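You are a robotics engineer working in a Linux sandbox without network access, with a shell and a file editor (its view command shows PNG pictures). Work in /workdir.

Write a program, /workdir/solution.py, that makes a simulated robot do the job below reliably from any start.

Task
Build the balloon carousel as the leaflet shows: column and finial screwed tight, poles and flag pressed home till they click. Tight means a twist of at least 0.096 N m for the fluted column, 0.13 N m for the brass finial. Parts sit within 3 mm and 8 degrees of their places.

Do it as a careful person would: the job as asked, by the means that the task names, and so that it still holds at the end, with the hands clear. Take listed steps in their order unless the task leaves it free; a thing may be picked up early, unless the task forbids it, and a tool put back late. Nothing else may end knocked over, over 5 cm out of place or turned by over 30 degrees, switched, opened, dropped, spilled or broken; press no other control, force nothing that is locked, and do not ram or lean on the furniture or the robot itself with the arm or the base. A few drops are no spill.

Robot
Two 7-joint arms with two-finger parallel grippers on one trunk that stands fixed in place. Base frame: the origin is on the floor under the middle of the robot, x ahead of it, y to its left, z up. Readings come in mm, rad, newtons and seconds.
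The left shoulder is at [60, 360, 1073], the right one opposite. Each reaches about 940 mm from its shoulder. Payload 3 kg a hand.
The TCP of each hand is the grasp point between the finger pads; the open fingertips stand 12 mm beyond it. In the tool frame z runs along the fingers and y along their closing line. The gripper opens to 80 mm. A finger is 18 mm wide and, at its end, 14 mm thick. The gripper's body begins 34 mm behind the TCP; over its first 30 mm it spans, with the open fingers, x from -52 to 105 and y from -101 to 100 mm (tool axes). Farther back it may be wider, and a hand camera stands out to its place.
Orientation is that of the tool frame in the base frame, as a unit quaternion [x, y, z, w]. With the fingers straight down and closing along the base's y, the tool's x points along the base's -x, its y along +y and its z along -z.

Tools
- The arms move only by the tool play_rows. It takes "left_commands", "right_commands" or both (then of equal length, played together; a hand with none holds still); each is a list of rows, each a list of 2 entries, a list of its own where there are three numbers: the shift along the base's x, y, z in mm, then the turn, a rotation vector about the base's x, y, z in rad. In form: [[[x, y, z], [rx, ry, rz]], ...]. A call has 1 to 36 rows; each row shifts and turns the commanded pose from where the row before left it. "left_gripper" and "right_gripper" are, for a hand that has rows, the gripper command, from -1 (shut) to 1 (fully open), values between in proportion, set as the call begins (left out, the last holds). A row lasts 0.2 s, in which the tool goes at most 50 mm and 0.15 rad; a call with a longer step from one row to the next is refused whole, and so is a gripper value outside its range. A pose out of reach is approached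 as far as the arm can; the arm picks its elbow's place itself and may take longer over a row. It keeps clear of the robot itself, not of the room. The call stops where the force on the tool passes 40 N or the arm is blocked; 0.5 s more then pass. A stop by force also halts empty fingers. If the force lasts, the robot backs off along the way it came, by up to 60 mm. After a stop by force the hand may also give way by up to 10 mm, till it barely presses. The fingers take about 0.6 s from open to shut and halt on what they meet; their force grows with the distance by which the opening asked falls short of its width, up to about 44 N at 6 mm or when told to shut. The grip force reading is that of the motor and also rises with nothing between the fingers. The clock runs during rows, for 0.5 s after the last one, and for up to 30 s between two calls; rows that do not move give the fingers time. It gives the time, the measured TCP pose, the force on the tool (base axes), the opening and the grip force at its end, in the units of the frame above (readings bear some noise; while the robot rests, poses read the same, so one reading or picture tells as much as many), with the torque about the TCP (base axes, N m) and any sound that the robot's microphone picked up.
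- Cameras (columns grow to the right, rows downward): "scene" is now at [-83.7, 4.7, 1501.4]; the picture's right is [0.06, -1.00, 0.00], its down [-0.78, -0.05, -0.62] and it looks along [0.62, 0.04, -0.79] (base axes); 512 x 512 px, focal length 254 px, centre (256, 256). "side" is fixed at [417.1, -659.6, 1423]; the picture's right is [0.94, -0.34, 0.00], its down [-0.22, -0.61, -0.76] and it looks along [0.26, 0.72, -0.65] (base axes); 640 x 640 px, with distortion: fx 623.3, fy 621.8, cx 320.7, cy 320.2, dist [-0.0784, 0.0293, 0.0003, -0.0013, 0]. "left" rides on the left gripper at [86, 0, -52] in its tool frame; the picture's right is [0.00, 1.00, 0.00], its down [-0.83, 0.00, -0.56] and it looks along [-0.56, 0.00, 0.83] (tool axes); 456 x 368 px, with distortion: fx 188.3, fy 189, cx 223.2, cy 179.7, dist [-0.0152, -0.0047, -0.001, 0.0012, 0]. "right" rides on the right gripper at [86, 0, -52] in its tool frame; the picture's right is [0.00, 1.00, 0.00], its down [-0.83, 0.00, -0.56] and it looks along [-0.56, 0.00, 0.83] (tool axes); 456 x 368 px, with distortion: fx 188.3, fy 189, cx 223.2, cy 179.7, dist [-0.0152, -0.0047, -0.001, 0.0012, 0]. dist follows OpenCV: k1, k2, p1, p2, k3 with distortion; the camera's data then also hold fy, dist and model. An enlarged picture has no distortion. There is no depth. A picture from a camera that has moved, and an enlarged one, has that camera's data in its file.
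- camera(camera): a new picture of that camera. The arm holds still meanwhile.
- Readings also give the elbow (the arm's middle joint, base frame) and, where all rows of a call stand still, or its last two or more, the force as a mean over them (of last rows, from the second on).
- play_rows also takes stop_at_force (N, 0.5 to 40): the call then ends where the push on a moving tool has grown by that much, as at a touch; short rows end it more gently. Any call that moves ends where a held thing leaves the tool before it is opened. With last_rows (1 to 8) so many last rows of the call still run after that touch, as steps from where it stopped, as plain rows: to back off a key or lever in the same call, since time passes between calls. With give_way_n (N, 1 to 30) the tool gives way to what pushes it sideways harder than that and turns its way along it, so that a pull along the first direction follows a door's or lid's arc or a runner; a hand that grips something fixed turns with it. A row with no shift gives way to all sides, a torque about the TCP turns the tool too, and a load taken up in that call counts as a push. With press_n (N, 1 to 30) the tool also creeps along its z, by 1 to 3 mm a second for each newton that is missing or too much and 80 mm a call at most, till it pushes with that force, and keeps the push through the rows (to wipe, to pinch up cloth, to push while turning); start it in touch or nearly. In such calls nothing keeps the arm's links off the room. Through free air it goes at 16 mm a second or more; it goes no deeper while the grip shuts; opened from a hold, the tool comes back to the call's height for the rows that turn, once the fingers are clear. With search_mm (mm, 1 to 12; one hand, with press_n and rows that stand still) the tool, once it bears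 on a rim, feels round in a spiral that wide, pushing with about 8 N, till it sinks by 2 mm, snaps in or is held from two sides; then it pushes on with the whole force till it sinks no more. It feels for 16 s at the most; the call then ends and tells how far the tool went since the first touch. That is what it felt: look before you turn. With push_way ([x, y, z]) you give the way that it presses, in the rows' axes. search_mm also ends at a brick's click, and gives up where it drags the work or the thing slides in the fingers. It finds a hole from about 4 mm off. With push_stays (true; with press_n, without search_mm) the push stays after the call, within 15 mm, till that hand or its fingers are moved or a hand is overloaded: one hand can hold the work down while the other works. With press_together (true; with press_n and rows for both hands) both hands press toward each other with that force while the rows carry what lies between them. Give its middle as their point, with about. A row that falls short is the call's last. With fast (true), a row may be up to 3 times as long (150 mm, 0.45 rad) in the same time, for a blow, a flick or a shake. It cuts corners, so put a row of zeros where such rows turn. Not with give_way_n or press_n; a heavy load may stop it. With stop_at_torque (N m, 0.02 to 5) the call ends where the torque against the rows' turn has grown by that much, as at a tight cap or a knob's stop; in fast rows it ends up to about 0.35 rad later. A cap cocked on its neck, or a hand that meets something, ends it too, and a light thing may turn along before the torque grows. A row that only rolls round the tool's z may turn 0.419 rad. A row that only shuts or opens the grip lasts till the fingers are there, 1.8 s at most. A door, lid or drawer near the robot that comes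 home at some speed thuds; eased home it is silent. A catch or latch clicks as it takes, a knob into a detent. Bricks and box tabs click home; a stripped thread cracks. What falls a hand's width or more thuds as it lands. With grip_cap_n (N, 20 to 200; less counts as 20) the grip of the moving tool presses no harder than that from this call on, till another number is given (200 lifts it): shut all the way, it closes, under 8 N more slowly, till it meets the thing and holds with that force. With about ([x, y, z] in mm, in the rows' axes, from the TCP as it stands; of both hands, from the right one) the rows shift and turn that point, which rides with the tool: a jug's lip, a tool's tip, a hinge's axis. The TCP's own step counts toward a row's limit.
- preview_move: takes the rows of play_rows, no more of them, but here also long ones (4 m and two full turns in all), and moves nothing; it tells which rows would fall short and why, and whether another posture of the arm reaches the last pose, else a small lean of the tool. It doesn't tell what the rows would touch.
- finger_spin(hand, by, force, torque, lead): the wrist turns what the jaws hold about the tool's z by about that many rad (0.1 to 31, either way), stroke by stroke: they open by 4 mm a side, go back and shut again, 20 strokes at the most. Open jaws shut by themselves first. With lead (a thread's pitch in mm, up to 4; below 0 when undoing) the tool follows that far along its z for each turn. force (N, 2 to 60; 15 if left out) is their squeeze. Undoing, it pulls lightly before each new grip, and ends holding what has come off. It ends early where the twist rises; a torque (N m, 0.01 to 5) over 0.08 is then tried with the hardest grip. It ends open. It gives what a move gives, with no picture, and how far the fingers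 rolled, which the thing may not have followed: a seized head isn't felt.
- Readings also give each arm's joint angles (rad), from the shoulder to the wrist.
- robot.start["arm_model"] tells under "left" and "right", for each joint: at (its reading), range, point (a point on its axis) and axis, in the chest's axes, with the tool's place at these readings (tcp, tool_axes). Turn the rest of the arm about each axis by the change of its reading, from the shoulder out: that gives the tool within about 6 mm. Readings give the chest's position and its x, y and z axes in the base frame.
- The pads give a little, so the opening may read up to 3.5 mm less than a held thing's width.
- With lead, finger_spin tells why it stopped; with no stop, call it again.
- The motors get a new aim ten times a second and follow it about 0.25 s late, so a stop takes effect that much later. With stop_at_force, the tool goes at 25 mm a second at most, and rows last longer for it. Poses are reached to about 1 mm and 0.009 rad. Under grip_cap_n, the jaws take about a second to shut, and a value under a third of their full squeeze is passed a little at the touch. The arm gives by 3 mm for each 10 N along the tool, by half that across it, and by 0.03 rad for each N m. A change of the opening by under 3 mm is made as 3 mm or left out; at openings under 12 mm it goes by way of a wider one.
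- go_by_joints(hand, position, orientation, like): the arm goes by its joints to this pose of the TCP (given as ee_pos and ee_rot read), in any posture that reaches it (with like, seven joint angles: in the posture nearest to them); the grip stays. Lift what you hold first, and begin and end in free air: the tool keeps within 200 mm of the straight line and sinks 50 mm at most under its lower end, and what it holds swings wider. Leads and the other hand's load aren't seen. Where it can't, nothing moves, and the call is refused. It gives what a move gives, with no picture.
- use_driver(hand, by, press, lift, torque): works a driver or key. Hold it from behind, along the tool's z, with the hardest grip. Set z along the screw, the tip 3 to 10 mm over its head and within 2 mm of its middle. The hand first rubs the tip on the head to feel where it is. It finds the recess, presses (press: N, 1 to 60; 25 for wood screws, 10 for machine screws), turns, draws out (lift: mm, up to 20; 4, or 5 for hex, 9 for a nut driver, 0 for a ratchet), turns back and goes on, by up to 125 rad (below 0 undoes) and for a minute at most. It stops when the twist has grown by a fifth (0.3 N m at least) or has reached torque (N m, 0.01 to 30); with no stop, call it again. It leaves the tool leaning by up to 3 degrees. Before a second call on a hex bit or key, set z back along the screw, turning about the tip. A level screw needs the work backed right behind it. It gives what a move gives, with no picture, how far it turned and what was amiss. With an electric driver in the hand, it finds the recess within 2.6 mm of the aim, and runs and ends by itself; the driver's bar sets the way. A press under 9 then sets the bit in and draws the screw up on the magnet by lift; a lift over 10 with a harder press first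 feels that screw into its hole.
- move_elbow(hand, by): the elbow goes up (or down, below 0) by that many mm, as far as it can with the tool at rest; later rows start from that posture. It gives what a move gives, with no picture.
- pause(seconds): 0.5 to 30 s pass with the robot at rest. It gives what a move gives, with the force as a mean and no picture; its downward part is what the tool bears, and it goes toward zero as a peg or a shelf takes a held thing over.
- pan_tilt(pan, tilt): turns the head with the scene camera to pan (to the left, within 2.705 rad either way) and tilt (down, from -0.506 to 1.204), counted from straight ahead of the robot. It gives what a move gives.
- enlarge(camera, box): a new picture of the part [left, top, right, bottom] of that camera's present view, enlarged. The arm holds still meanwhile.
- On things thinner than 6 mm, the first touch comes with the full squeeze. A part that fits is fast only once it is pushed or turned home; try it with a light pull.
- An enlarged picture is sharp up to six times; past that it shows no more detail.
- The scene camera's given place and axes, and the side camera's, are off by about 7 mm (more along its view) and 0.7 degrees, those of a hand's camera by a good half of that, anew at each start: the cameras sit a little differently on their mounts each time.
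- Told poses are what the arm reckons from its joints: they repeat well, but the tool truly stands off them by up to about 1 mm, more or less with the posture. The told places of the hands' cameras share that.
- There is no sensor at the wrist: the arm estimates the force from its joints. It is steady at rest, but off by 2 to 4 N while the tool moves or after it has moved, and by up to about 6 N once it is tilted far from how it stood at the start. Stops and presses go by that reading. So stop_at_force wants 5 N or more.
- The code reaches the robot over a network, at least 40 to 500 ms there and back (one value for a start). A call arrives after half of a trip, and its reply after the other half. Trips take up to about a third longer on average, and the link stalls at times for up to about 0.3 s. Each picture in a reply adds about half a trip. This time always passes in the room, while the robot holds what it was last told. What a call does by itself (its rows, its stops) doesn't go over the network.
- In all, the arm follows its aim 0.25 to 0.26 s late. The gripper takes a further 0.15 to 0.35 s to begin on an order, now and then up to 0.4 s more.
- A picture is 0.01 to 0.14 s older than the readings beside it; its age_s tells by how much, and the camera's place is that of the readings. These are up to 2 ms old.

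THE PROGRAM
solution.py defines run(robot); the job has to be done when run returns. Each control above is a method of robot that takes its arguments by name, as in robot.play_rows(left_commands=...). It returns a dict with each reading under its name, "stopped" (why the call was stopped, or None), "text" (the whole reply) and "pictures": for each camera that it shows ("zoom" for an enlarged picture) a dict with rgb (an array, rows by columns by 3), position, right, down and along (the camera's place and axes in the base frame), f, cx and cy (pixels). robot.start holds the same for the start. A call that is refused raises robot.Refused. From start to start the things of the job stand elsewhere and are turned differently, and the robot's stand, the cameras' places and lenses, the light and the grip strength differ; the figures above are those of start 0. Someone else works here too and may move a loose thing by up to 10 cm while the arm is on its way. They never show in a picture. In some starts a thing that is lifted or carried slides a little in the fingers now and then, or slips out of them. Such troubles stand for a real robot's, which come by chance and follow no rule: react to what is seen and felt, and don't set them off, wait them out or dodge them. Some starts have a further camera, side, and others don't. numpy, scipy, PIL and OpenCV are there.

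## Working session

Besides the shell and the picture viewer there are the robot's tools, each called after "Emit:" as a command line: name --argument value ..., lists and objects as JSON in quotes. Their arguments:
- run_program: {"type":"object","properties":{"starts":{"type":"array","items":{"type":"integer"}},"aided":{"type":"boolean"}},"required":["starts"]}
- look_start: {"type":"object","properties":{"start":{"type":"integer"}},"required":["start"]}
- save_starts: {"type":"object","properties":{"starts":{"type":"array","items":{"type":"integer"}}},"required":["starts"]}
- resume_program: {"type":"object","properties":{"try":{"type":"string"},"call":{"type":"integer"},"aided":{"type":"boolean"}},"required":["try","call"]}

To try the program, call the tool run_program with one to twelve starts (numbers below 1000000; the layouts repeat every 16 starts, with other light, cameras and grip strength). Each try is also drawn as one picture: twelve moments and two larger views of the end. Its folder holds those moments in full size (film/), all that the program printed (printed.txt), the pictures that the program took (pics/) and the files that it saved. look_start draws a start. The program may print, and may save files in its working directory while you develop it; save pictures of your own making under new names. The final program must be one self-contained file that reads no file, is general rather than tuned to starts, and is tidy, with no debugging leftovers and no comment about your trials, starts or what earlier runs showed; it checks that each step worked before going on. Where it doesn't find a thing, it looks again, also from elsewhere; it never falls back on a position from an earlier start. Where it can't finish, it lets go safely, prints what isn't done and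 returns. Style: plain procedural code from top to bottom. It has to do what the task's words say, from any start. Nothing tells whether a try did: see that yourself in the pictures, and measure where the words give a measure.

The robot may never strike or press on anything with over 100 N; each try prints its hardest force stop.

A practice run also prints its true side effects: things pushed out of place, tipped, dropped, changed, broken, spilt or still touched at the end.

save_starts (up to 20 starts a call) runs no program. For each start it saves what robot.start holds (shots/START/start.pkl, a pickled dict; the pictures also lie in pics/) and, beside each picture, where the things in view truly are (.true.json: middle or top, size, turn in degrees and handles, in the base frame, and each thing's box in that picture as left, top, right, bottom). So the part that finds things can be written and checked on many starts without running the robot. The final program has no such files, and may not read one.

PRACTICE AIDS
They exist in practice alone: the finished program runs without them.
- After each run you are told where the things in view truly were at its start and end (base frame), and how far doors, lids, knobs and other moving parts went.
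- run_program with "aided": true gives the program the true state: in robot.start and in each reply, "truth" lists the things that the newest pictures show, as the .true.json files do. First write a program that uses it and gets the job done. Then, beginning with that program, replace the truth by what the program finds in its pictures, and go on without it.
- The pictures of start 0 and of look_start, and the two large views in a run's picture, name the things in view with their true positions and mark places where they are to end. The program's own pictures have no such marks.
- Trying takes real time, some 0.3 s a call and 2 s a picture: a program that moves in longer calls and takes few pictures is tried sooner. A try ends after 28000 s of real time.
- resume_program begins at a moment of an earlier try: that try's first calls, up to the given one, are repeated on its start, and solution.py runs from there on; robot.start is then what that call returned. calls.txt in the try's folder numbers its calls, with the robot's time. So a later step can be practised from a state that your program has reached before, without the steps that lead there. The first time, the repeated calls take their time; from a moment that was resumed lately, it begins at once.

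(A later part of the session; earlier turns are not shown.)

```bash
cd /workdir && wc -l src/*.py && cat src/a_head.py src/b_parts.py
```

```text
  102 src/a_head.py
  128 src/b_parts.py
  290 src/c_vision.py
  274 src/d_find.py
  300 src/e_arms.py
  163 src/f_look.py
  241 src/g_take.py
  212 src/h_build.py
  177 src/i_finish.py
 1887 total
"""Build the balloon carousel with two arms.

Lengths are in mm and angles in rad. A pose is a pair (place, axes), the axes
being the columns of a rotation matrix. A part's own frame has its origin at
its foot and its z along its axis.
"""
import re

import cv2
import numpy as np
from scipy import ndimage
from scipy.optimize import least_squares
from scipy.spatial import cKDTree
from scipy.spatial.distance import cdist
from scipy.spatial.transform import Rotation
from scipy.stats import siegelslopes

HANDS = ("left", "right")
UP = np.array([0.0, 0.0, 1.0])
LEVEL = np.eye(3)
FINGERS_DOWN = np.diag([-1.0, 1.0, -1.0])
CAMERA_AT = np.array([86.3, 0.0, -52.0])
CAMERA_LEAN = 0.5972
CAMERA_AXES = Rotation.from_euler("zy", [np.pi / 2, -CAMERA_LEAN]).as_matrix()

state = {}  # the latest readings, and all that is known about the cameras and the room
arms = {}  # the joints of each arm
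things = {}  # the poses of the parts by name, but for one that is in a hand
seats = {}  # the poses of the parts that are on the carousel, in the base's frame
load = {}  # the part that is in a hand: its name, the hand, its pose in the tool frame and how it was taken


class Setback(Exception):
    """A step did not go as it should have."""


# ---------------------------------------------------------------- geometry

def turn(vector):
    """Rotation matrices of rotation vectors."""
    vector = np.asarray(vector, float)
    return Rotation.from_rotvec(vector.reshape(-1, 3)).as_matrix().reshape(vector.shape[:-1] + (3, 3))


def turn_vector(axes):
    """Rotation vectors of rotation matrices."""
    return Rotation.from_matrix(axes.reshape(-1, 3, 3)).as_rotvec().reshape(axes.shape[:-2] + (3,))


def about(axis, angle):
    """Rotation matrices about x, y or z (0, 1, 2)."""
    return turn(np.multiply.outer(angle, LEVEL[axis]))


def unit(vector):
    return vector / np.maximum(np.linalg.norm(vector, axis=-1, keepdims=True), 1e-9)


def place_points(pose, points):
    """Points given in a pose's frame, in the outer frame; the pose may be many poses."""
    return points @ np.swapaxes(pose[1], -1, -2) + pose[0][..., None, :]


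def compose(outer, inner):
    return outer[0] + (outer[1] @ inner[0][..., None])[..., 0], outer[1] @ inner[1]


def invert(pose):
    back = np.swapaxes(pose[1], -1, -2)
    return -(back @ pose[0][..., None])[..., 0], back


def raised(pose, height):
    return pose[0] + height * UP, pose[1]


def heading(axes):
    """The direction of a frame's x, seen from above."""
    return np.arctan2(axes[..., 1, 0], axes[..., 0, 0])


def tilt(axes):
    """The angle between a frame's z and the vertical."""
    return np.arccos(np.clip(axes[..., 2, 2], -1, 1))


def wrap(angle, period=2 * np.pi):
    return (angle + period / 2) % period - period / 2


def ring(radius, height, count, centre=(0, 0)):
    angle = (np.arange(count) + 0.5) * 2 * np.pi / count
    return np.stack([centre[0] + radius * np.cos(angle), centre[1] + radius * np.sin(angle),
                     np.full(count, float(height))], 1)


def on_axis(low, high, count):
    return np.outer(np.linspace(low, high, count), UP)


def grid(*ranges):
    return np.stack(np.meshgrid(*ranges, indexing="ij"), -1).reshape(-1, len(ranges)).astype(float)


# ---------------------------------------------------------------- the parts

BASE_TOP = 42.0
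SOCKETS = np.array([[46.0, 0, 0], [0, 46.0, 0], [-46.0, 0, 0], [0, -46.0, 0]])
PENNANT = np.array([[1.2, 0, 23.0], [20.0, 0, 29.0], [1.2, 0, 35.0]])
BULB = np.concatenate([ring(9, 27, 6), ring(11, 35, 8), ring(7, 42, 6), ring(5, 34, 5)])

# profile: the outline as (radius, height, whether that corner shows as a line)
# circles: lines on flat faces as (x, y, height, radius, the way the face looks)
# marks:   (colour, points that show it, the share of them that should)
# key:     the middle and the radius of the patch that shows the first mark's colour
SHAPES = {
    "base": dict(
        profile=[(0, 0, 0), (55, 0, 0), (55, 3.5, 0), (67.8, 3.5, 0), (67.8, 8, 0), (62, 8, 0), (62, 30, 0),
                 (66.4, 30, 0), (66.5, 42, 1), (4, 42, 0), (4, 52.8, 0), (2.8, 54, 0), (0, 54, 0)],
        circles=[(x, y, 42.4, r, 1) for x, y, _ in SOCKETS for r in (7.5, 3.2)],
        marks=[("mahogany", np.concatenate([ring(26, 42, 12), ring(59, 42, 16)]), 0.6),
               ("brass", np.concatenate([ring(5.4, 42.4, 4, at) for at in SOCKETS]), 0.5)],
        key=((0, 0, 42), 55)),
    "column": dict(
        profile=[(0, 0, 0), (11.7, 0, 0), (11.8, 3.3, 0), (12.3, 3.3, 1), (12.3, 5.6, 1), (11.8, 5.6, 0),
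                 (11.8, 96.4, 0), (12.3, 96.4, 1), (12.3, 98.6, 1), (11.8, 98.6, 0), (11.7, 101.2, 0), (2.7, 101.2, 1),
                 (2.7, 138, 0), (2, 139, 0), (0, 139, 0)],
        circles=[],
        marks=[("brass", on_axis(108, 136, 8), 0.7), ("cream", on_axis(12, 75, 10), 0.7)],
        key=((0, 0, 120), 4)),
    "pole": dict(
        profile=[(0, 0, 0), (1.8, 0, 0), (2.9, 1.7, 0), (2.9, 11, 0), (6.1, 11, 0), (6.3, 28, 0), (5.3, 29.3, 0),
                 (2.9, 29.3, 0), (2.9, 119, 0), (1.3, 122, 0), (0, 122, 0)],
        circles=[],
        marks=[("brass", np.concatenate([ring(4, 16, 4), ring(4, 26, 4)]), 0.7), ("brass", on_axis(36, 75, 8), 0.7),
               ("brass", on_axis(80, 119, 8), 0.7)],
        key=((0, 0, 21), 6)),
    "balloon": dict(
        profile=[(0, 0, 0), (6.1, 0, 0), (7.7, 8, 1), (5.5, 8, 0), (5.6, 12.9, 1), (13.5, 26.8, 0), (15.2, 33.5, 0),
                 (14.6, 40.6, 0), (11.4, 46.5, 0), (3.4, 50, 0), (0, 50, 0)],
        circles=[(0, 0, 50, 3.4, 1), (0, 0, 0, 4.2, -1)],
        marks=[("own", BULB, 0.25), ("cream", BULB, 0.25), ("tinted", ring(4, 4, 6), 0.5)],
        key=((0, 0, 35), 12)),
    "canopy": dict(
        profile=[(0, 0, 0), (59.8, 0, 0), (59.7, 11.8, 1), (38, 12, 1), (11.7, 25, 1), (11.9, 37, 1), (11, 38, 0),
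                 (0, 38, 0)],
        circles=[(x, y, 12.1, r, 1) for x, y, _ in SOCKETS for r in (7, 3.75)] + [(0, 0, 38, 3.55, 1)],
        marks=[("red", ring(56, 12, 24), 0.7), ("cream", ring(30, 16, 23), 0.25),
               ("brass", np.concatenate([ring(5.5, 12, 4, at) for at in SOCKETS]), 0.4)],
        key=((0, 0, 12), 55)),
    "finial": dict(
        profile=[(0, 0, 0), (9.2, 0, 0), (12.1, 3, 0), (12.4, 12.5, 0), (11.4, 15.5, 0), (8.8, 19, 0), (6.2, 21, 0),
                 (2, 21, 0), (2, 27.7, 0), (1.4, 29, 0), (0, 29, 0)],
        circles=[(0, 0, 0, 3.6, -1)],
        marks=[("brass", np.concatenate([ring(9, 5, 6), ring(9, 13, 6), on_axis(8, 26, 4)]), 0.75)],
        key=((0, 0, 10), 10)),
    "flag": dict(
        profile=[(0, 0, 0), (6.4, 0, 1), (6.95, 10, 1), (2.8, 14.4, 0), (1.2, 14.6, 0), (1.1, 36, 0), (0, 36, 0)],
        circles=[(0, 0, 0, 3.3, -1)],
        marks=[("teal", np.array([[3, 0, 25], [3, 0, 33], [6, 0, 29], [10, 0, 29], [15, 0, 29.0]]), 0.4),
               ("cream", np.concatenate([ring(5, 2, 5), ring(5, 9, 5)]), 0.5), ("tinted", on_axis(17, 33, 6), 0.3)],
        key=((7.5, 0, 29), 4)),
}
LYING = dict(column=1.57, pole=1.6, balloon=1.35, finial=1.57, flag=1.68)  # a part's tilt when it has fallen over
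COLOURS = ("red", "blue", "yellow", "green")
POLES = tuple(f"pole {number}" for number in (1, 2, 3, 4))
BALLOONS = tuple(f"balloon {colour}" for colour in COLOURS)
SEARCH_ORDER = ("canopy", *BALLOONS, "column", *POLES, "finial", "flag")


def kind_of(name):
    return name.split()[0]


def length_of(kind):
    return SHAPES[kind]["profile"][-1][1]


def radius_of(kind):
    return max(corner[0] for corner in SHAPES[kind]["profile"])


def key_of(kind):
    return np.array(SHAPES[kind]["key"][0], float)


def marks_of(name):
    return [(colour.replace("own", name.split()[-1]), *rest) for colour, *rest in SHAPES[kind_of(name)]["marks"]]


def radius_at(kind, level):
    """A part's radius at levels along its axis; below zero beyond its ends."""
    radius, height, _ = np.array(SHAPES[kind]["profile"][1:-1], float).T
    return np.interp(level, height + 1e-6 * np.arange(len(height)), radius, left=-9, right=-9)


def lowest(kind, pose):
    """The height of a part's lowest point."""
    radius, height, _ = np.array(SHAPES[kind]["profile"], float).T
    lean = tilt(pose[1])[..., None]
    return pose[0][..., 2] + (height * np.cos(lean) - radius * np.sin(lean)).min(-1)


def make_balls(kind):
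    """A part as balls (x, y, z, radius) in its own frame."""
    if kind in ("base", "canopy"):
        levels = {"base": [(64, 4), (61, 20), (61, 38), (52, 38), (42, 38), (30, 38), (16, 38), (0.1, 50)],
                  "canopy": [(56, 4), (56, 8), (47, 8), (37, 9), (27, 13), (17, 18), (8, 27), (8, 34)]}[kind]
        centres = np.concatenate([ring(r, z, max(1, int(2 * np.pi * r / 7))) for r, z in levels])
        return np.column_stack([centres, np.full(len(centres), 4.0)])
    chain = {"column": [(z, 12) for z in range(12, 91, 6)] + [(z, 3) for z in range(103, 137, 3)],
             "pole": [(z, 3) for z in range(3, 120, 4)] + [(z, 6.5) for z in (17, 21, 25)],
             "balloon": [(7, 7), (15, 7), (24, 10.5), (34.5, 15.5)],
             "finial": [(10, 11), (27, 2)],
             "flag": [(7, 7)] + [(z, 1.5) for z in range(16, 36, 3)]}[kind]
    balls = [(0, 0, z, r) for z, r in chain]
    if kind in ("column", "finial"):
        for height in {"column": (3, 99), "finial": (5, 11)}[kind]:
            balls += [(*centre, 3) for centre in ring(9.2, height, 10)]
    if kind == "flag":
        balls += [(x, 0, z, 1.5) for x, z in ((5, 26), (5, 32), (9, 27), (9, 31), (13, 29), (18, 29))]
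    return np.array(balls, float)


BALLS = {kind: make_balls(kind) for kind in SHAPES}


def balls_at(kind, pose):
    centres = place_points(pose, BALLS[kind][:, :3])
    return np.concatenate([centres, np.broadcast_to(BALLS[kind][:, 3:], centres.shape[:-1] + (1,))], -1)
```

```bash
cd /workdir && cat src/c_vision.py src/d_find.py
```

```text
# ---------------------------------------------------------------- pictures

def make_view(hand, picture, opening):
    """A picture with its camera's pose and the pose of the tool that carries the camera."""
    axes = turn(turn_vector(np.stack([picture["right"], picture["down"], picture["along"]], 1)))
    told = (np.array(picture["position"], float), axes)
    return dict(hand=hand, rgb=picture["rgb"], f=picture["f"], told=told, opening=opening,
                centre=np.array([picture["cx"], picture["cy"]]) - 0.5,
                tool=compose(told, invert((CAMERA_AT, CAMERA_AXES))))


def camera_pose(view, offset=None):
    """Where the camera truly is: its told pose, corrected by how it sits on its mount."""
    offset = state["offset"][view["hand"]] if offset is None else offset
    return compose(view["told"], (offset[:3], turn(offset[3:])))


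def project(view, points, offset=None):
    """Pixels and depths of points."""
    eye, axes = camera_pose(view, offset)
    seen = (points - eye) @ axes
    depth = np.maximum(seen[..., 2], 1.0)
    return seen[..., :2] / depth[..., None] * view["f"] + view["centre"], depth


def in_frame(view, pixels, border=3):
    height, width = view["rgb"].shape[:2]
    return ((pixels > border) & (pixels < [width - 1 - border, height - 1 - border])).all(-1)


def lookup(image, pixels):
    """Values at the nearest pixels."""
    column = np.clip(np.rint(pixels[..., 0]), 0, image.shape[1] - 1).astype(int)
    row = np.clip(np.rint(pixels[..., 1]), 0, image.shape[0] - 1).astype(int)
    return image[row, column]


def balance_white(views):
    """The table is grey and fills most of these pictures: its colour gives the camera's cast."""
    pixels = np.concatenate([view["rgb"][::4, ::4].reshape(-1, 3) for view in views]) + 1.0
    chroma = np.log(pixels[:, [0, 2]] / pixels[:, [1]])
    counts, reds, blues = np.histogram2d(*chroma.T, bins=100, range=[(-0.5, 0.5)] * 2)
    counts = ndimage.gaussian_filter(counts, 1.2)
    peaks = np.argwhere((counts == ndimage.maximum_filter(counts, 5)) & (counts > 0.35 * counts.max()))
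    red, blue = peaks[np.argmax(peaks[:, 1] - peaks[:, 0])]  # walls and paper are warmer than the table
    grey = np.linalg.norm(chroma - [reds[red] + 0.005, blues[blue] + 0.005], axis=1) < 0.04
    return np.median(pixels[grey], 0)


def balanced(view, blur):
    return cv2.GaussianBlur((view["rgb"] / state["white"][view["hand"]]).astype(np.float32), (0, 0), blur)


def colour_mask(view, colour):
    """The pixels of a view that have a named colour."""
    if "colours" not in view:
        hue, strength, light = cv2.split(cv2.cvtColor(balanced(view, 0.7), cv2.COLOR_RGB2HSV))
        hue = (hue + 60) % 360 - 60

        def having(low, high, least, most=1.1):
            return (hue > low) & (hue < high) & (strength > least) & (strength < most)

        view["colours"] = dict(
            table=(strength < 0.05) & (light > 0.3), cream=having(15, 75, 0.055, 0.3) & (light > 0.35),
            red=having(-16, 5, 0.3), mahogany=having(5, 18, 0.2), wood=having(27, 36, 0.4, 0.68),
            brass=having(24, 52, 0.58) | having(37, 52, 0.48), yellow=having(38, 52, 0.47),
            green=having(108, 150, 0.22), teal=having(160, 198, 0.2), blue=having(207, 236, 0.25),
            tinted=strength > 0.3)
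    return view["colours"][colour]


def gradients(view):
    """Slopes of the picture's three colours along its rows and columns, in units of its grain."""
    if "slopes" not in view:
        image = np.log(balanced(view, 1.0) + 0.2)
        slopes = [cv2.Sobel(image, cv2.CV_32F, *order, ksize=3) / 8 for order in ((1, 0), (0, 1))]
        grain = np.percentile(np.sqrt((slopes[0] ** 2 + slopes[1] ** 2).sum(2)), 30)
        view["slopes"] = [slope / (0.012 + 2 * grain) for slope in slopes]
    return view["slopes"]


def edge_strength(right, down, normal):
    """How much of an edge with this normal the slopes show."""
    across = right * normal[..., :1] + down * normal[..., 1:]
    along = right * normal[..., 1:] - down * normal[..., :1]
    return np.maximum(np.sqrt((across ** 2).sum(-1)) - 1.2 * np.sqrt((along ** 2).sum(-1)), 0)


def edge_maps(view):
    """For each pixel and twelve directions, how surely an edge runs there."""
    if "edges" not in view:
        right, down = gradients(view)
        xx, xy, yy = (right * right).sum(2), (right * down).sum(2), (down * down).sum(2)
        maps = []
        for angle in np.arange(12) * np.pi / 12:
            c, s = float(np.cos(angle)), float(np.sin(angle))
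            across = np.abs(c * c * xx + 2 * c * s * xy + s * s * yy)
            strength = np.maximum(np.sqrt(across) - 1.5 * np.sqrt(np.abs(xx + yy - across)), 0)
            maps.append((255 * strength / (strength + 1)).astype(np.uint8))
        view["edges"] = np.stack(maps, 2)
    return view["edges"]


# ---------------------------------------------------------------- what a part looks like

def outline(kind, eye, spacing):
    """Points and directions of the lines that a part shows to an eye, all in the part's frame."""
    shape = SHAPES[kind]
    radius, height, drawn = np.array(shape["profile"], float).T
    step_r, step_z = np.diff(radius), np.diff(height)
    distance, bearing = np.hypot(eye[0], eye[1]), np.arctan2(eye[1], eye[0])
    points, ways = [], []

    def add_line(start, end):
        count = int(round(np.linalg.norm(end - start) / spacing))
        share = (np.arange(count)[:, None] + 0.5) / max(count, 1)
        points.append(start + share * (end - start))
        ways.append(np.tile(unit(end - start), (count, 1)))

    def add_circle(x, y, z, r, keep):
        rim = ring(r, z, max(12, int(2 * np.pi * r / min(spacing, 0.6 * r))))
        rim = rim[keep(rim[:, :2] @ eye[:2] / r)]
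        points.append(rim + [x, y, 0])
        ways.append(np.cross(UP, rim) / r)

    def faces_eye(i, toward):
        return step_z[i] * (toward - radius[i]) - step_r[i] * (eye[2] - height[i]) > 0

    for i in range(1, len(radius) - 1):
        convex = step_r[i - 1] * step_z[i] - step_z[i - 1] * step_r[i] > 0

        def shows(toward):
            lower, upper = faces_eye(i - 1, toward), faces_eye(i, toward)
            return ((lower != upper) & convex) | (lower & upper & bool(drawn[i]))

        add_circle(0, 0, height[i], radius[i], shows)
        if step_z[i] > 0:
            cosine = (radius[i] + step_r[i] / step_z[i] * (eye[2] - height[i])) / max(distance, 1e-6)
            for side in (-1, 1) if abs(cosine) < 1 else ():
                angle = bearing + side * np.arccos(cosine)
                out = np.array([np.cos(angle), np.sin(angle), 0])
                add_line(radius[i] * out + height[i] * UP, radius[i + 1] * out + height[i + 1] * UP)
    for x, y, z, r, way in shape["circles"]:
        if way * (eye[2] - z) > 0.25 * np.linalg.norm(eye):
            add_circle(x, y, z, r, lambda toward: np.ones(len(toward), bool))
    if kind == "flag":
        add_line(PENNANT[0], PENNANT[1])
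        add_line(PENNANT[1], PENNANT[2])
    points, ways = np.concatenate(points), np.concatenate(ways)
    free = ~behind_solid(kind, eye, points, -0.3)
    return points[free], ways[free]


def behind_solid(kind, eye, points, margin):
    """Which points a part hides from an eye, all in the part's frame."""
    rays = eye - points
    flat = np.maximum((rays[:, :2] ** 2).sum(1), 1e-6)
    nearest = -(points[:, :2] * rays[:, :2]).sum(1) / flat
    half = (radius_of(kind) + 1) / np.sqrt(flat)
    ends = np.sort((np.array([0, length_of(kind)]) - points[:, 2:]) / (rays[:, 2:] + 1e-9), 1)
    first = np.clip(np.maximum(nearest - half, ends[:, 0]), 0.6 / np.linalg.norm(rays, axis=1), 1)
    last = np.clip(np.minimum(nearest + half, ends[:, 1]), first, 1)
    shares = np.concatenate([np.linspace(first, last, 20, axis=1), np.clip(nearest, first, last)[:, None]], 1)
    path = points[:, None] + shares[..., None] * rays[:, None]
    return (np.hypot(path[..., 0], path[..., 1]) < radius_at(kind, path[..., 2]) + margin).any(1)


def hand_boxes(opening):
    """The hand as boxes in the tool frame, each as its lowest and its highest corner."""
    gap = opening / 2
    boxes = [((-9, gap, -10), (9, gap + 14, 12)), ((-10.5, gap + 3, -34), (10.5, gap + 27, -10))]
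    boxes += [((a[0], -b[1], a[2]), (b[0], -a[1], b[2])) for a, b in boxes]
    boxes += [((-20, -102, -60), (20, 102, -34)), ((-31, -102, -100), (31, 102, -52)),
              ((-53, -30, -84), (-20, 30, -45)), ((20, -9, -92), (90, 9, -58)), ((76, -14, -82), (114, 14, -44))]
    return np.array(boxes, float)


def behind_fingers(tool, opening, eye, points):
    """Which points the hand hides from its own camera."""
    start, rays = (eye - tool[0]) @ tool[1], (points - eye) @ tool[1]
    boxes = hand_boxes(opening)[:5] + [[-1, -0.8, -1], [1, 0.8, 1]]
    shares = (boxes - start) / (rays[..., None, None, :] + 1e-9)
    enter, leave = shares.min(-2).max(-1), shares.max(-2).min(-1)
    return ((enter < leave) & (enter < 1) & (leave > 0)).any(-1)


def visible(view, points, skip=()):
    """Which points neither the hand, a board nor another known part hides."""
    eye = camera_pose(view)[0]
    free = ~behind_fingers(view["tool"], view["opening"], eye, points) & (points[:, 2] > ground(points) - 2)
    rays = unit(points - eye)
    for name, (place, axes) in things.items():
        kind = kind_of(name)
        middle = place + axes[:, 2] * length_of(kind) / 2 - eye
        bound = np.hypot(length_of(kind) / 2, radius_of(kind))
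        near = free & (middle @ middle - (rays @ middle) ** 2 < bound ** 2)
        if name not in skip and near.any():
            margin = -0.3 if kind in ("base", "canopy") else 0.5
            free[near] = ~behind_solid(kind, (eye - place) @ axes, (points[near] - place) @ axes, margin)
    return free


def seen_edges(view, kind, pose, skip):
    """The edges that a part at a pose would show in a view: points, pixels, normals and pixels per mm."""
    eye = (camera_pose(view)[0] - pose[0]) @ pose[1]
    spacing = {"base": 2.5, "canopy": 2.5, "column": 1.6, "pole": 1.5, "balloon": 1.1}.get(kind, 0.7)
    points, ways = outline(kind, eye, min(spacing, 4 * np.linalg.norm(eye - key_of(kind)) / view["f"]))
    points, ways = place_points(pose, points), ways @ pose[1].T
    pixels, depth = project(view, points)
    along = unit(project(view, points + 0.1 * ways)[0] - pixels)
    keep = in_frame(view, pixels)
    keep[keep] = visible(view, points[keep], skip)
    return points[keep], pixels[keep], along[keep][:, ::-1] * [1, -1], view["f"] / depth[keep]


def match_edges(view, kind, pose, skip, reach):
    """Each expected edge point with the nearest edge in the picture, looked for within a reach."""
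    points, pixels, normals, scale = seen_edges(view, kind, pose, skip)
    if len(points) < 8:
        return None
    span = max(2.0, reach * float(scale.mean()))
    steps = np.arange(-int(span) - 2, int(span) + 3)
    spots = (pixels[:, None] + steps[:, None] * normals[:, None]).astype(np.float32)
    right, down = [cv2.remap(slope, spots, None, cv2.INTER_LINEAR) for slope in gradients(view)]
    strength = edge_strength(right, down, normals[:, None])
    before, at, after = strength[:, :-2], strength[:, 1:-1], strength[:, 2:]
    sure = at ** 2 / (at ** 2 + 1) * ((at >= before) & (at > after))
    best = (np.arange(len(points)), (sure * np.sqrt(at) ** 0.5 * np.exp(-(steps[1:-1] / span) ** 2)).argmax(1))
    bend = np.minimum(before[best] - 2 * at[best] + after[best], -1e-6)
    miss = steps[1:-1][best[1]] + np.clip((before[best] - after[best]) / (2 * bend), -0.5, 0.5)
    return dict(view=view, points=points, normals=normals, scale=scale, sure=sure[best], miss=miss / scale,
                aim=(pixels * normals).sum(1) + miss, grain=np.hypot(0.5 / scale, 0.15))


def slide(views, kind, pose, skip, ways, reach):
    """Shift a pose along two directions to where its edges best meet the pictures'; also tell how well they do."""
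    step = reach / 14
    shifts = grid(*[np.arange(-14, 15) * step] * 2) @ ways
    total, count = np.zeros(len(shifts)), 20
    for view in views:
        points, _, normals, scale = seen_edges(view, kind, pose, skip)
        if len(points) >= 8:
            size = 2 * int(0.5 * step * scale.mean()) + 1
            layer = np.rint(np.arctan2(normals[:, 1], normals[:, 0]) * 12 / np.pi).astype(int) % 12
            pixels = np.rint(project(view, points + shifts[:, None])[0]).astype(int)
            pixels = np.clip(pixels, 0, np.array(view["rgb"].shape[1::-1]) - 1)
            low, high = pixels.min((0, 1)), pixels.max((0, 1)) + 1
            maps = cv2.dilate(edge_maps(view)[low[1]:high[1], low[0]:high[0]], np.ones((size, size), np.uint8))
            total += maps[pixels[..., 1] - low[1], pixels[..., 0] - low[0], layer].sum(1) / 255
            count += len(points)
    total = total / count - 0.02 * np.linalg.norm(shifts, axis=1) / reach
    return (pose[0] + shifts[total.argmax()], pose[1]), total.max()


def fit(views, kind, pose, skip, spread, frame=LEVEL, pivot=None, reaches=(2.5, 1.5, 1.0, 0.6, 0.4)):
    """Fit a part's edges to the pictures' edges.

    The spread tells how far the part may shift along and turn about the axes of a frame, at a pivot on its own axis.
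    Returns the pose and the share of its edges that the pictures bear out.
    """
    middle = UP * (key_of(kind) if pivot is None else pivot)
    place, axes = pose[0] + pose[1] @ middle, pose[1]
    stiffness = np.diag(1 / np.asarray(spread, float) ** 2)
    moved, support = np.zeros(6), 0.0
    for reach in reaches:
        found = [match_edges(view, kind, (place - axes @ middle, axes), skip, reach) for view in views]
        found = [match for match in found if match]
        if not found:
            return pose, 0.0
        slopes = []
        for match in found:
            eye, camera = camera_pose(match["view"])
            seen = (match["points"] - eye) @ camera
            normal = match["normals"]
            pull = np.column_stack([normal, -(normal * seen[:, :2]).sum(1) / seen[:, 2]]) @ camera.T
            slopes.append(np.concatenate([pull @ frame, np.cross(match["points"] - place, pull) @ frame], 1))
        slopes = np.concatenate(slopes)
        miss, sure, grain = [np.concatenate([match[key] for match in found]) for key in ("miss", "sure", "grain")]
        change = np.zeros(6)
        for width in (0.8 * reach, 0.5 * reach, 0.3 * reach, 0.3 * reach):
            left = miss - slopes @ change
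            weight = sure / (1 + left ** 2 / (width ** 2 + grain ** 2)) ** 2 / grain ** 2 * 25 * len(found) / len(miss)
            change = np.linalg.solve((slopes.T * weight) @ slopes + stiffness,
                                     (slopes.T * weight) @ miss - stiffness @ moved)
        support = float(np.mean(sure * np.exp(-((miss - slopes @ change) / (2.5 * grain)) ** 2)))
        moved += change
        place, axes = place + frame @ change[:3], turn(frame @ change[3:]) @ axes
    return (place - axes @ middle, axes), support


# ---------------------------------------------------------------- the room

BOARD = 14.0
CELL = 4.0
MAP_X, MAP_Y = np.arange(400, 1080, CELL), np.arange(-640, 720, CELL)


def on_map(layer, points):
    return lookup(layer, (points[..., 1::-1] - [MAP_Y[0], MAP_X[0]]) / CELL)


def ground(points):
    """The height of the table, or of a board on it, under points."""
    return state["table"] + on_map(state["boards"], points)


def share_seen(views, colour, points, blur=0.0):
    """Of the views that show each point, the share in which it has a colour; and how many do show it."""
    hits, seen = np.zeros(points.shape[:-1]), np.zeros(points.shape[:-1])
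    for view in views:
        pixels, depth = project(view, points)
        inside = in_frame(view, pixels)
        inside[inside] = depth[inside] < lookup(view["sight"], pixels[inside])
        if inside.any():
            size = max(0.3, blur * view["f"] / float(np.median(depth[inside])))
            mask = cv2.GaussianBlur(colour_mask(view, colour).astype(np.float32), (0, 0), size)
            hits += lookup(mask, pixels) * inside
            seen += inside
    return hits / (seen + 0.3), seen


def mark_sight(views, sought=None):
    """Note how far each pixel sees before the fingers or a known part cut it off; one of the sought colour blinds it."""
    for view in views:
        bodies = [(place_points(view["tool"], grid(*zip(low, high))), False)
                  for low, high in hand_boxes(view["opening"])[:4] + [[-2], [2]]]
        for name in sorted(things.keys() - {sought}):
            rims = [ring(radius, height, 10) for radius, height, _ in SHAPES[kind_of(name)]["profile"]]
            bodies.append((place_points(things[name], np.concatenate(rims)),
                           sought and marks_of(name)[0][0] == marks_of(sought)[0][0]))
        shadows = [(*project(view, points), alike) for points, alike in bodies]
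        shadows = [(0 if alike else int(depth.max()), pixels) for pixels, depth, alike in shadows if depth.min() > 20]
        view["sight"] = np.full(view["rgb"].shape[:2], 9999, np.int16)
        for depth, pixels in sorted(shadows, key=lambda shadow: -shadow[0]):
            cv2.fillConvexPoly(view["sight"], cv2.convexHull(np.rint(pixels).astype(np.int32)), depth)


def table_cells(views):
    """The cells of the map, how bare the table is at each and how many views show it."""
    mark_sight(views)
    cells = grid(MAP_X, MAP_Y, [state["table"]]).reshape(len(MAP_X), len(MAP_Y), 3)
    return cells, *share_seen(views, "table", cells)


def map_room(views):
    """Find the table's front edge, the wall at its left end and the leaflets that stand at its back."""
    cells, bare, _ = table_cells(views)
    labels = ndimage.label(ndimage.binary_opening(bare > 0.55, np.ones((5, 5))))[0]
    top = labels == 1 + np.bincount(labels.ravel())[1:].argmax()
    front = MAP_X[int(np.median(top.argmax(0)[top.any(0)]))]
    end = MAP_Y[-1 - int(np.median(top[:, ::-1].argmax(1)[top.any(1)]))]
    back, sheet = np.full(len(MAP_Y), MAP_X[-1]), [np.zeros((0, 3))]
    covered = (bare < 0.2) & (cells[..., 0] > front + 320) & (cells[..., 1] < end)
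    labels, count = ndimage.label(ndimage.binary_opening(covered, np.ones((8, 8))))
    for label in range(1, count + 1):
        blob = labels == label
        deep = blob.sum(0) > 15
        if deep.sum() > 25:
            slope, level = siegelslopes(MAP_X[blob.argmax(0)[deep]], MAP_Y[deep])
            line = level + slope * MAP_Y - CELL
            under = ndimage.binary_dilation(deep & (MAP_X[blob.argmax(0)] < line + 40), iterations=2)
            back[under] = line[under]
            feet = np.column_stack([line + 9, MAP_Y, np.full(len(line), state["table"])])[under][::3]
            sheet.append((feet[:, None] + np.outer(np.arange(0, 320, 13), [0.5, 0, 0.87])).reshape(-1, 3))
    sheet = np.concatenate(sheet)
    state.update(front=front, wall=end + 8, back=back, sheet=np.column_stack([sheet, np.full(len(sheet), 9.0)]))


def map_table(views):
    """Find the boards, and what else lies on the table besides the known parts."""
    cells, bare, seen = table_cells(views)
    within = (cells[..., 0] > state["front"]) & (cells[..., 0] < state["back"]) & (cells[..., 1] < state["wall"] - 8)
    wood = share_seen(views, "wood", cells + BOARD * UP)[0]
    boards = ndimage.binary_closing((wood > 0.35) & within, np.ones((5, 5)))
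    boards = ndimage.binary_opening(boards, np.ones((5, 5)))
    labels, count = ndimage.label(boards)
    for label in range(1, count + 1):
        boards |= ndimage.binary_closing(labels == label, np.ones((11, 11)))
    low = within & (bare < 0.1) & (seen > 0) & ~ndimage.binary_dilation(boards, iterations=6)
    for name, pose in things.items():
        low &= cKDTree(balls_at(kind_of(name), pose)[:, :2]).query(cells[..., :2])[0] > 35
    low = ndimage.binary_dilation(ndimage.binary_opening(low, np.ones((3, 3))), iterations=2)
    state.update(boards=BOARD * boards, around_boards=BOARD * ndimage.binary_dilation(boards, iterations=3),
                 heights=np.maximum(BOARD * boards, 55.0 * low))


# ---------------------------------------------------------------- finding parts

def colour_score(views, name, pose, blur=1.0):
    """How well the pictures show a part's colours at a pose, or at many; 1 is enough."""
    marks = marks_of(name)
    score = 1.0
    for colour, points, enough in marks:
        share = share_seen(views, colour, place_points(pose, points), blur)[0]
        score = score * (share.mean(-1) / enough) ** (1 / len(marks))
    return score


def inside_others(points, skip):
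    """Which points lie within a known part or behind a leaflet."""
    inside = points[..., 0] > np.interp(points[..., 1], MAP_Y, state["back"]) + 0.4 * (points[..., 2] - state["table"] - 20)
    for name, (place, axes) in things.items():
        if name not in skip:
            local = (points - place) @ axes
            margin = 0 if kind_of(name) in ("base", "canopy") else 3
            inside |= np.hypot(local[..., 0], local[..., 1]) < margin + radius_at(kind_of(name), local[..., 2])
    return inside


def drop_of(name, pose):
    """How far a part at a pose, or at many, is above the nearest thing that it could rest on."""
    kind = kind_of(name)
    above = lowest(kind, pose) - state["table"]
    core = place_points(pose, on_axis(0, length_of(kind), 3))
    middle = core[..., 1, :]
    levels = [on_map(state["boards"], core).min(-1), on_map(state["around_boards"], core[..., :2, :]).max(-1)]
    if kind == "pole":
        levels = [np.where(tilt(pose[1]) < 0.3, BOARD / 2, level) for level in levels]
    for other in things.keys() & {"base", "canopy"} - {name}:
        over = np.linalg.norm((middle - things[other][0])[..., :2], axis=-1) < radius_of(other)
        levels.append(np.where(over, things[other][0][2] + key_of(other)[2] - state["table"], levels[0]))
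    drops = above[..., None] - np.stack(levels, -1)
    return np.take_along_axis(drops, np.abs(drops).argmin(-1)[..., None], -1)[..., 0] * (state["table"] > 0)


def attitudes(kind, count, dice):
    """Ways in which a part may stand, lie or lean, drawn at random."""
    if kind == "base":
        lean = np.zeros(count)
    elif kind == "canopy":
        lean = dice.uniform(0, 0.6, count) * (dice.random(count) < 0.3)
    else:
        way = dice.random(count)
        lying = dice.normal(LYING[kind], 0.08, count)
        lean = np.where(way < 0.15, 0, np.where(way < 0.75, lying, dice.uniform(0, 2, count)))
    spin = dice.uniform(0, 2 * np.pi, count)
    if kind == "flag":
        spin = np.where(lean > 1.3, dice.choice([-1.57, 1.57], count) + dice.normal(0, 0.35, count), spin)
    return about(2, dice.uniform(0, 2 * np.pi, count)) @ about(1, lean) @ about(2, spin)


def guesses(views, name, spots):
    """Likely poses of a part by its colours, the best first; its key patch is sought among the given spots."""
    kind = kind_of(name)
    key, size = key_of(kind), SHAPES[kind]["key"][1]
    colour, _, enough = marks_of(name)[0]
    spots = spots[share_seen(views, colour, spots, 0.5 * size)[0] > 0.5 * enough]
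    spots = spots[~inside_others(spots, [name])]
    if not len(spots):
        return []
    dice = np.random.default_rng(len(spots))
    count = 40000 if kind in ("pole", "column", "flag") else 8000
    keys, axes = spots[dice.integers(len(spots), size=count)], attitudes(kind, count, dice)
    long = length_of(kind) > 100
    for jitter in (4, 3, 2, 1.5, 1, 0):
        pose = (keys - axes @ key, axes)
        core = place_points(pose, on_axis(0.1 * length_of(kind), 0.9 * length_of(kind), 5))
        score = (1 - inside_others(core, [name]).mean(-1)) / (1 + (drop_of(name, pose) / (7 + 2 * jitter)) ** 4)
        score *= np.where(tilt(axes) < 0.15, 1, 0.9)
        score[score > 0.3] *= colour_score(views, name, (pose[0][score > 0.3], axes[score > 0.3]), 0.8 + 0.4 * jitter)
        best = []
        while len(best) < 12 and score.max() > 0.3:
            best.append(score.argmax())
            same = np.linalg.norm(keys - keys[best[-1]], axis=1) < max(14, size)
            if long or kind == "flag":
                same = np.linalg.norm(np.cross(keys - keys[best[-1]], axes[best[-1], :, 2]), axis=1) < 14
                same &= axes[:, :, 2] @ axes[best[-1], :, 2] > 0.9
            score[same] = -np.abs(score[same])
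        if not jitter or not best:
            return [(pose[0][i], axes[i]) for i in best if -score[i] > 0.5]
        best = np.repeat(best, 250)
        shake = dice.normal(size=(len(best), 7)) * dice.random((len(best), 1)) * jitter
        shake[::250] = 0
        keys = keys[best] + shake[:, :3] + axes[best, :, 2] * shake[:, 6:] * (3 if long else 0)
        swing = {"base": [0, 0, 0.08], "canopy": [0.015, 0.015, 0.08], "flag": [0.08] * 3}.get(kind, [0.015] * 3)
        axes = turn(shake[:, 3:6] * swing) @ axes[best]


def views_of(views, place):
    return [view for view in views if in_frame(view, project(view, place)[0], 12)]


def settle_pose(views, name, guess):
    """The best fitting pose near a guess, with the share of its edges that the pictures bear out."""
    kind, skip = kind_of(name), [name]
    middle = guess[0] + guess[1] @ key_of(kind)
    views = views_of(views, middle)

    def slid(axes):
        pose = (middle - axes @ key_of(kind), axes)
        return slide(views, kind, raised(pose, -drop_of(name, pose)), skip, LEVEL[:2], 8)

    found = []
    if tilt(guess[1]) < 0.25 or kind in ("balloon", "finial"):
        pose, depth = slid(about(2, heading(guess[1])))[0], 1.0
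        if not state["table"]:
            pose, depth = slide(views, kind, pose, skip, LEVEL[::2], 10)[0], 4.0
        found.append(fit(views, kind, pose, skip, [4, 4, depth, 0.003, 0.003, 0.15]))
        if found[0][1] > 0.55 or kind == "base":
            return found[0]
    tries = about(2, np.array([0, -0.12, 0.12, -0.25, 0.25] if kind == "flag" else [0])) @ guess[1]
    if kind in ("balloon", "finial"):
        tries = [*about(2, np.arange(12) * np.pi / 6) @ about(1, LYING[kind]),
                 *about(2, np.arange(8) * np.pi / 4) @ about(1, 0.75)]
    for pose, _ in sorted(map(slid, tries), key=lambda option: -option[1])[:3]:
        pose, support = fit(views, kind, pose, skip, [4, 4, 2, 0.2, 0.2, 0.2], reaches=(3, 2.5, 2, 1.5, 1, 0.6, 0.4))
        found.append((pose, support * 0.8))
        pose = slide(views, kind, raised(pose, -drop_of(name, pose)), skip, LEVEL[:2], 5)[0]
        pose, support = fit(views, kind, pose, skip, [4, 4, 0.4, 0.03, 0.03, 0.1], pivot=0.35 * length_of(kind))
        found.append((pose, support * 0.92))
    return max(found, key=lambda option: option[1])


def search(views, name, spots):
    """The pose at which the pictures best show a part, and how sure that is."""
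    mark_sight(views, name)
    best = (None, 0.0)
    for guess in guesses(views, name, spots)[:8]:
        pose, support = settle_pose(views, name, guess)
        sure = support * min(1.0, float(colour_score(views, name, pose)))
        best = (pose, sure) if sure > best[1] else best
        if sure > 0.5:
            break
    return best


def spots_for(name):
    """Places where a part's key patch may be: over the table, and over the carousel."""
    spots = grid(np.arange(state["front"], 1000, 4), np.arange(-600, state["wall"], 4),
                 state["table"] + np.arange(4, 150 if name == "column" else 64, 6))
    return np.concatenate([spots, things["base"][0] + grid(*[np.arange(-68, 69, 4)] * 2, np.arange(64, 200, 6))])


def calibrate(views, hand):
    """Find how a hand's camera sits on its mount from its views of the base; returns the base as that arm has it."""
    views = views_of([view for view in views if view["hand"] == hand], things["base"][0] + BASE_TOP * UP)
    base = things["base"]
    for reach in (14, 4):
        matches = []
        for view in views:
            pose = slide([view], "base", base, ["base"], LEVEL[:2], reach)[0]
            pose, support = fit([view], "base", pose, ["base"], [5, 5, 5, 0.02, 0.02, 0.05], reaches=(3, 2, 1, 0.6))
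            if support > 0.3:
                match = match_edges(view, "base", pose, ["base"], 0.6)
                weight = match["sure"] * np.exp(-(match["miss"] / (2.5 * match["grain"])) ** 2) / match["grain"]
                matches.append(dict(match, points=(match["points"] - pose[0]) @ pose[1],
                                    weight=weight * np.sqrt(8 / max(len(weight), 200)) / match["scale"]))

        def misses(values):
            parts = [values[4:] / [2.5, 2.5, 6, 0.007, 0.007, 0.007], (values[:4] - start[:4]) / [20, 20, 20, 0.2]]
            for match in matches:
                points = place_points((values[:3], about(2, values[3])), match["points"])
                pixels = project(match["view"], points, values[4:])[0]
                parts.append(((pixels * match["normals"]).sum(1) - match["aim"]) * match["weight"])
            return np.concatenate(parts)

        start = np.r_[base[0], heading(base[1]), state["offset"][hand]]
        best = least_squares(misses, start, x_scale=[1, 1, 1, 0.01, 1, 1, 1, 0.004, 0.004, 0.004]).x
        base, state["offset"][hand] = (best[:3], about(2, best[3])), best[4:]
    if len(matches) < len(views) - 1:
        raise Setback("the base did not stay where it was")
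    return base
```

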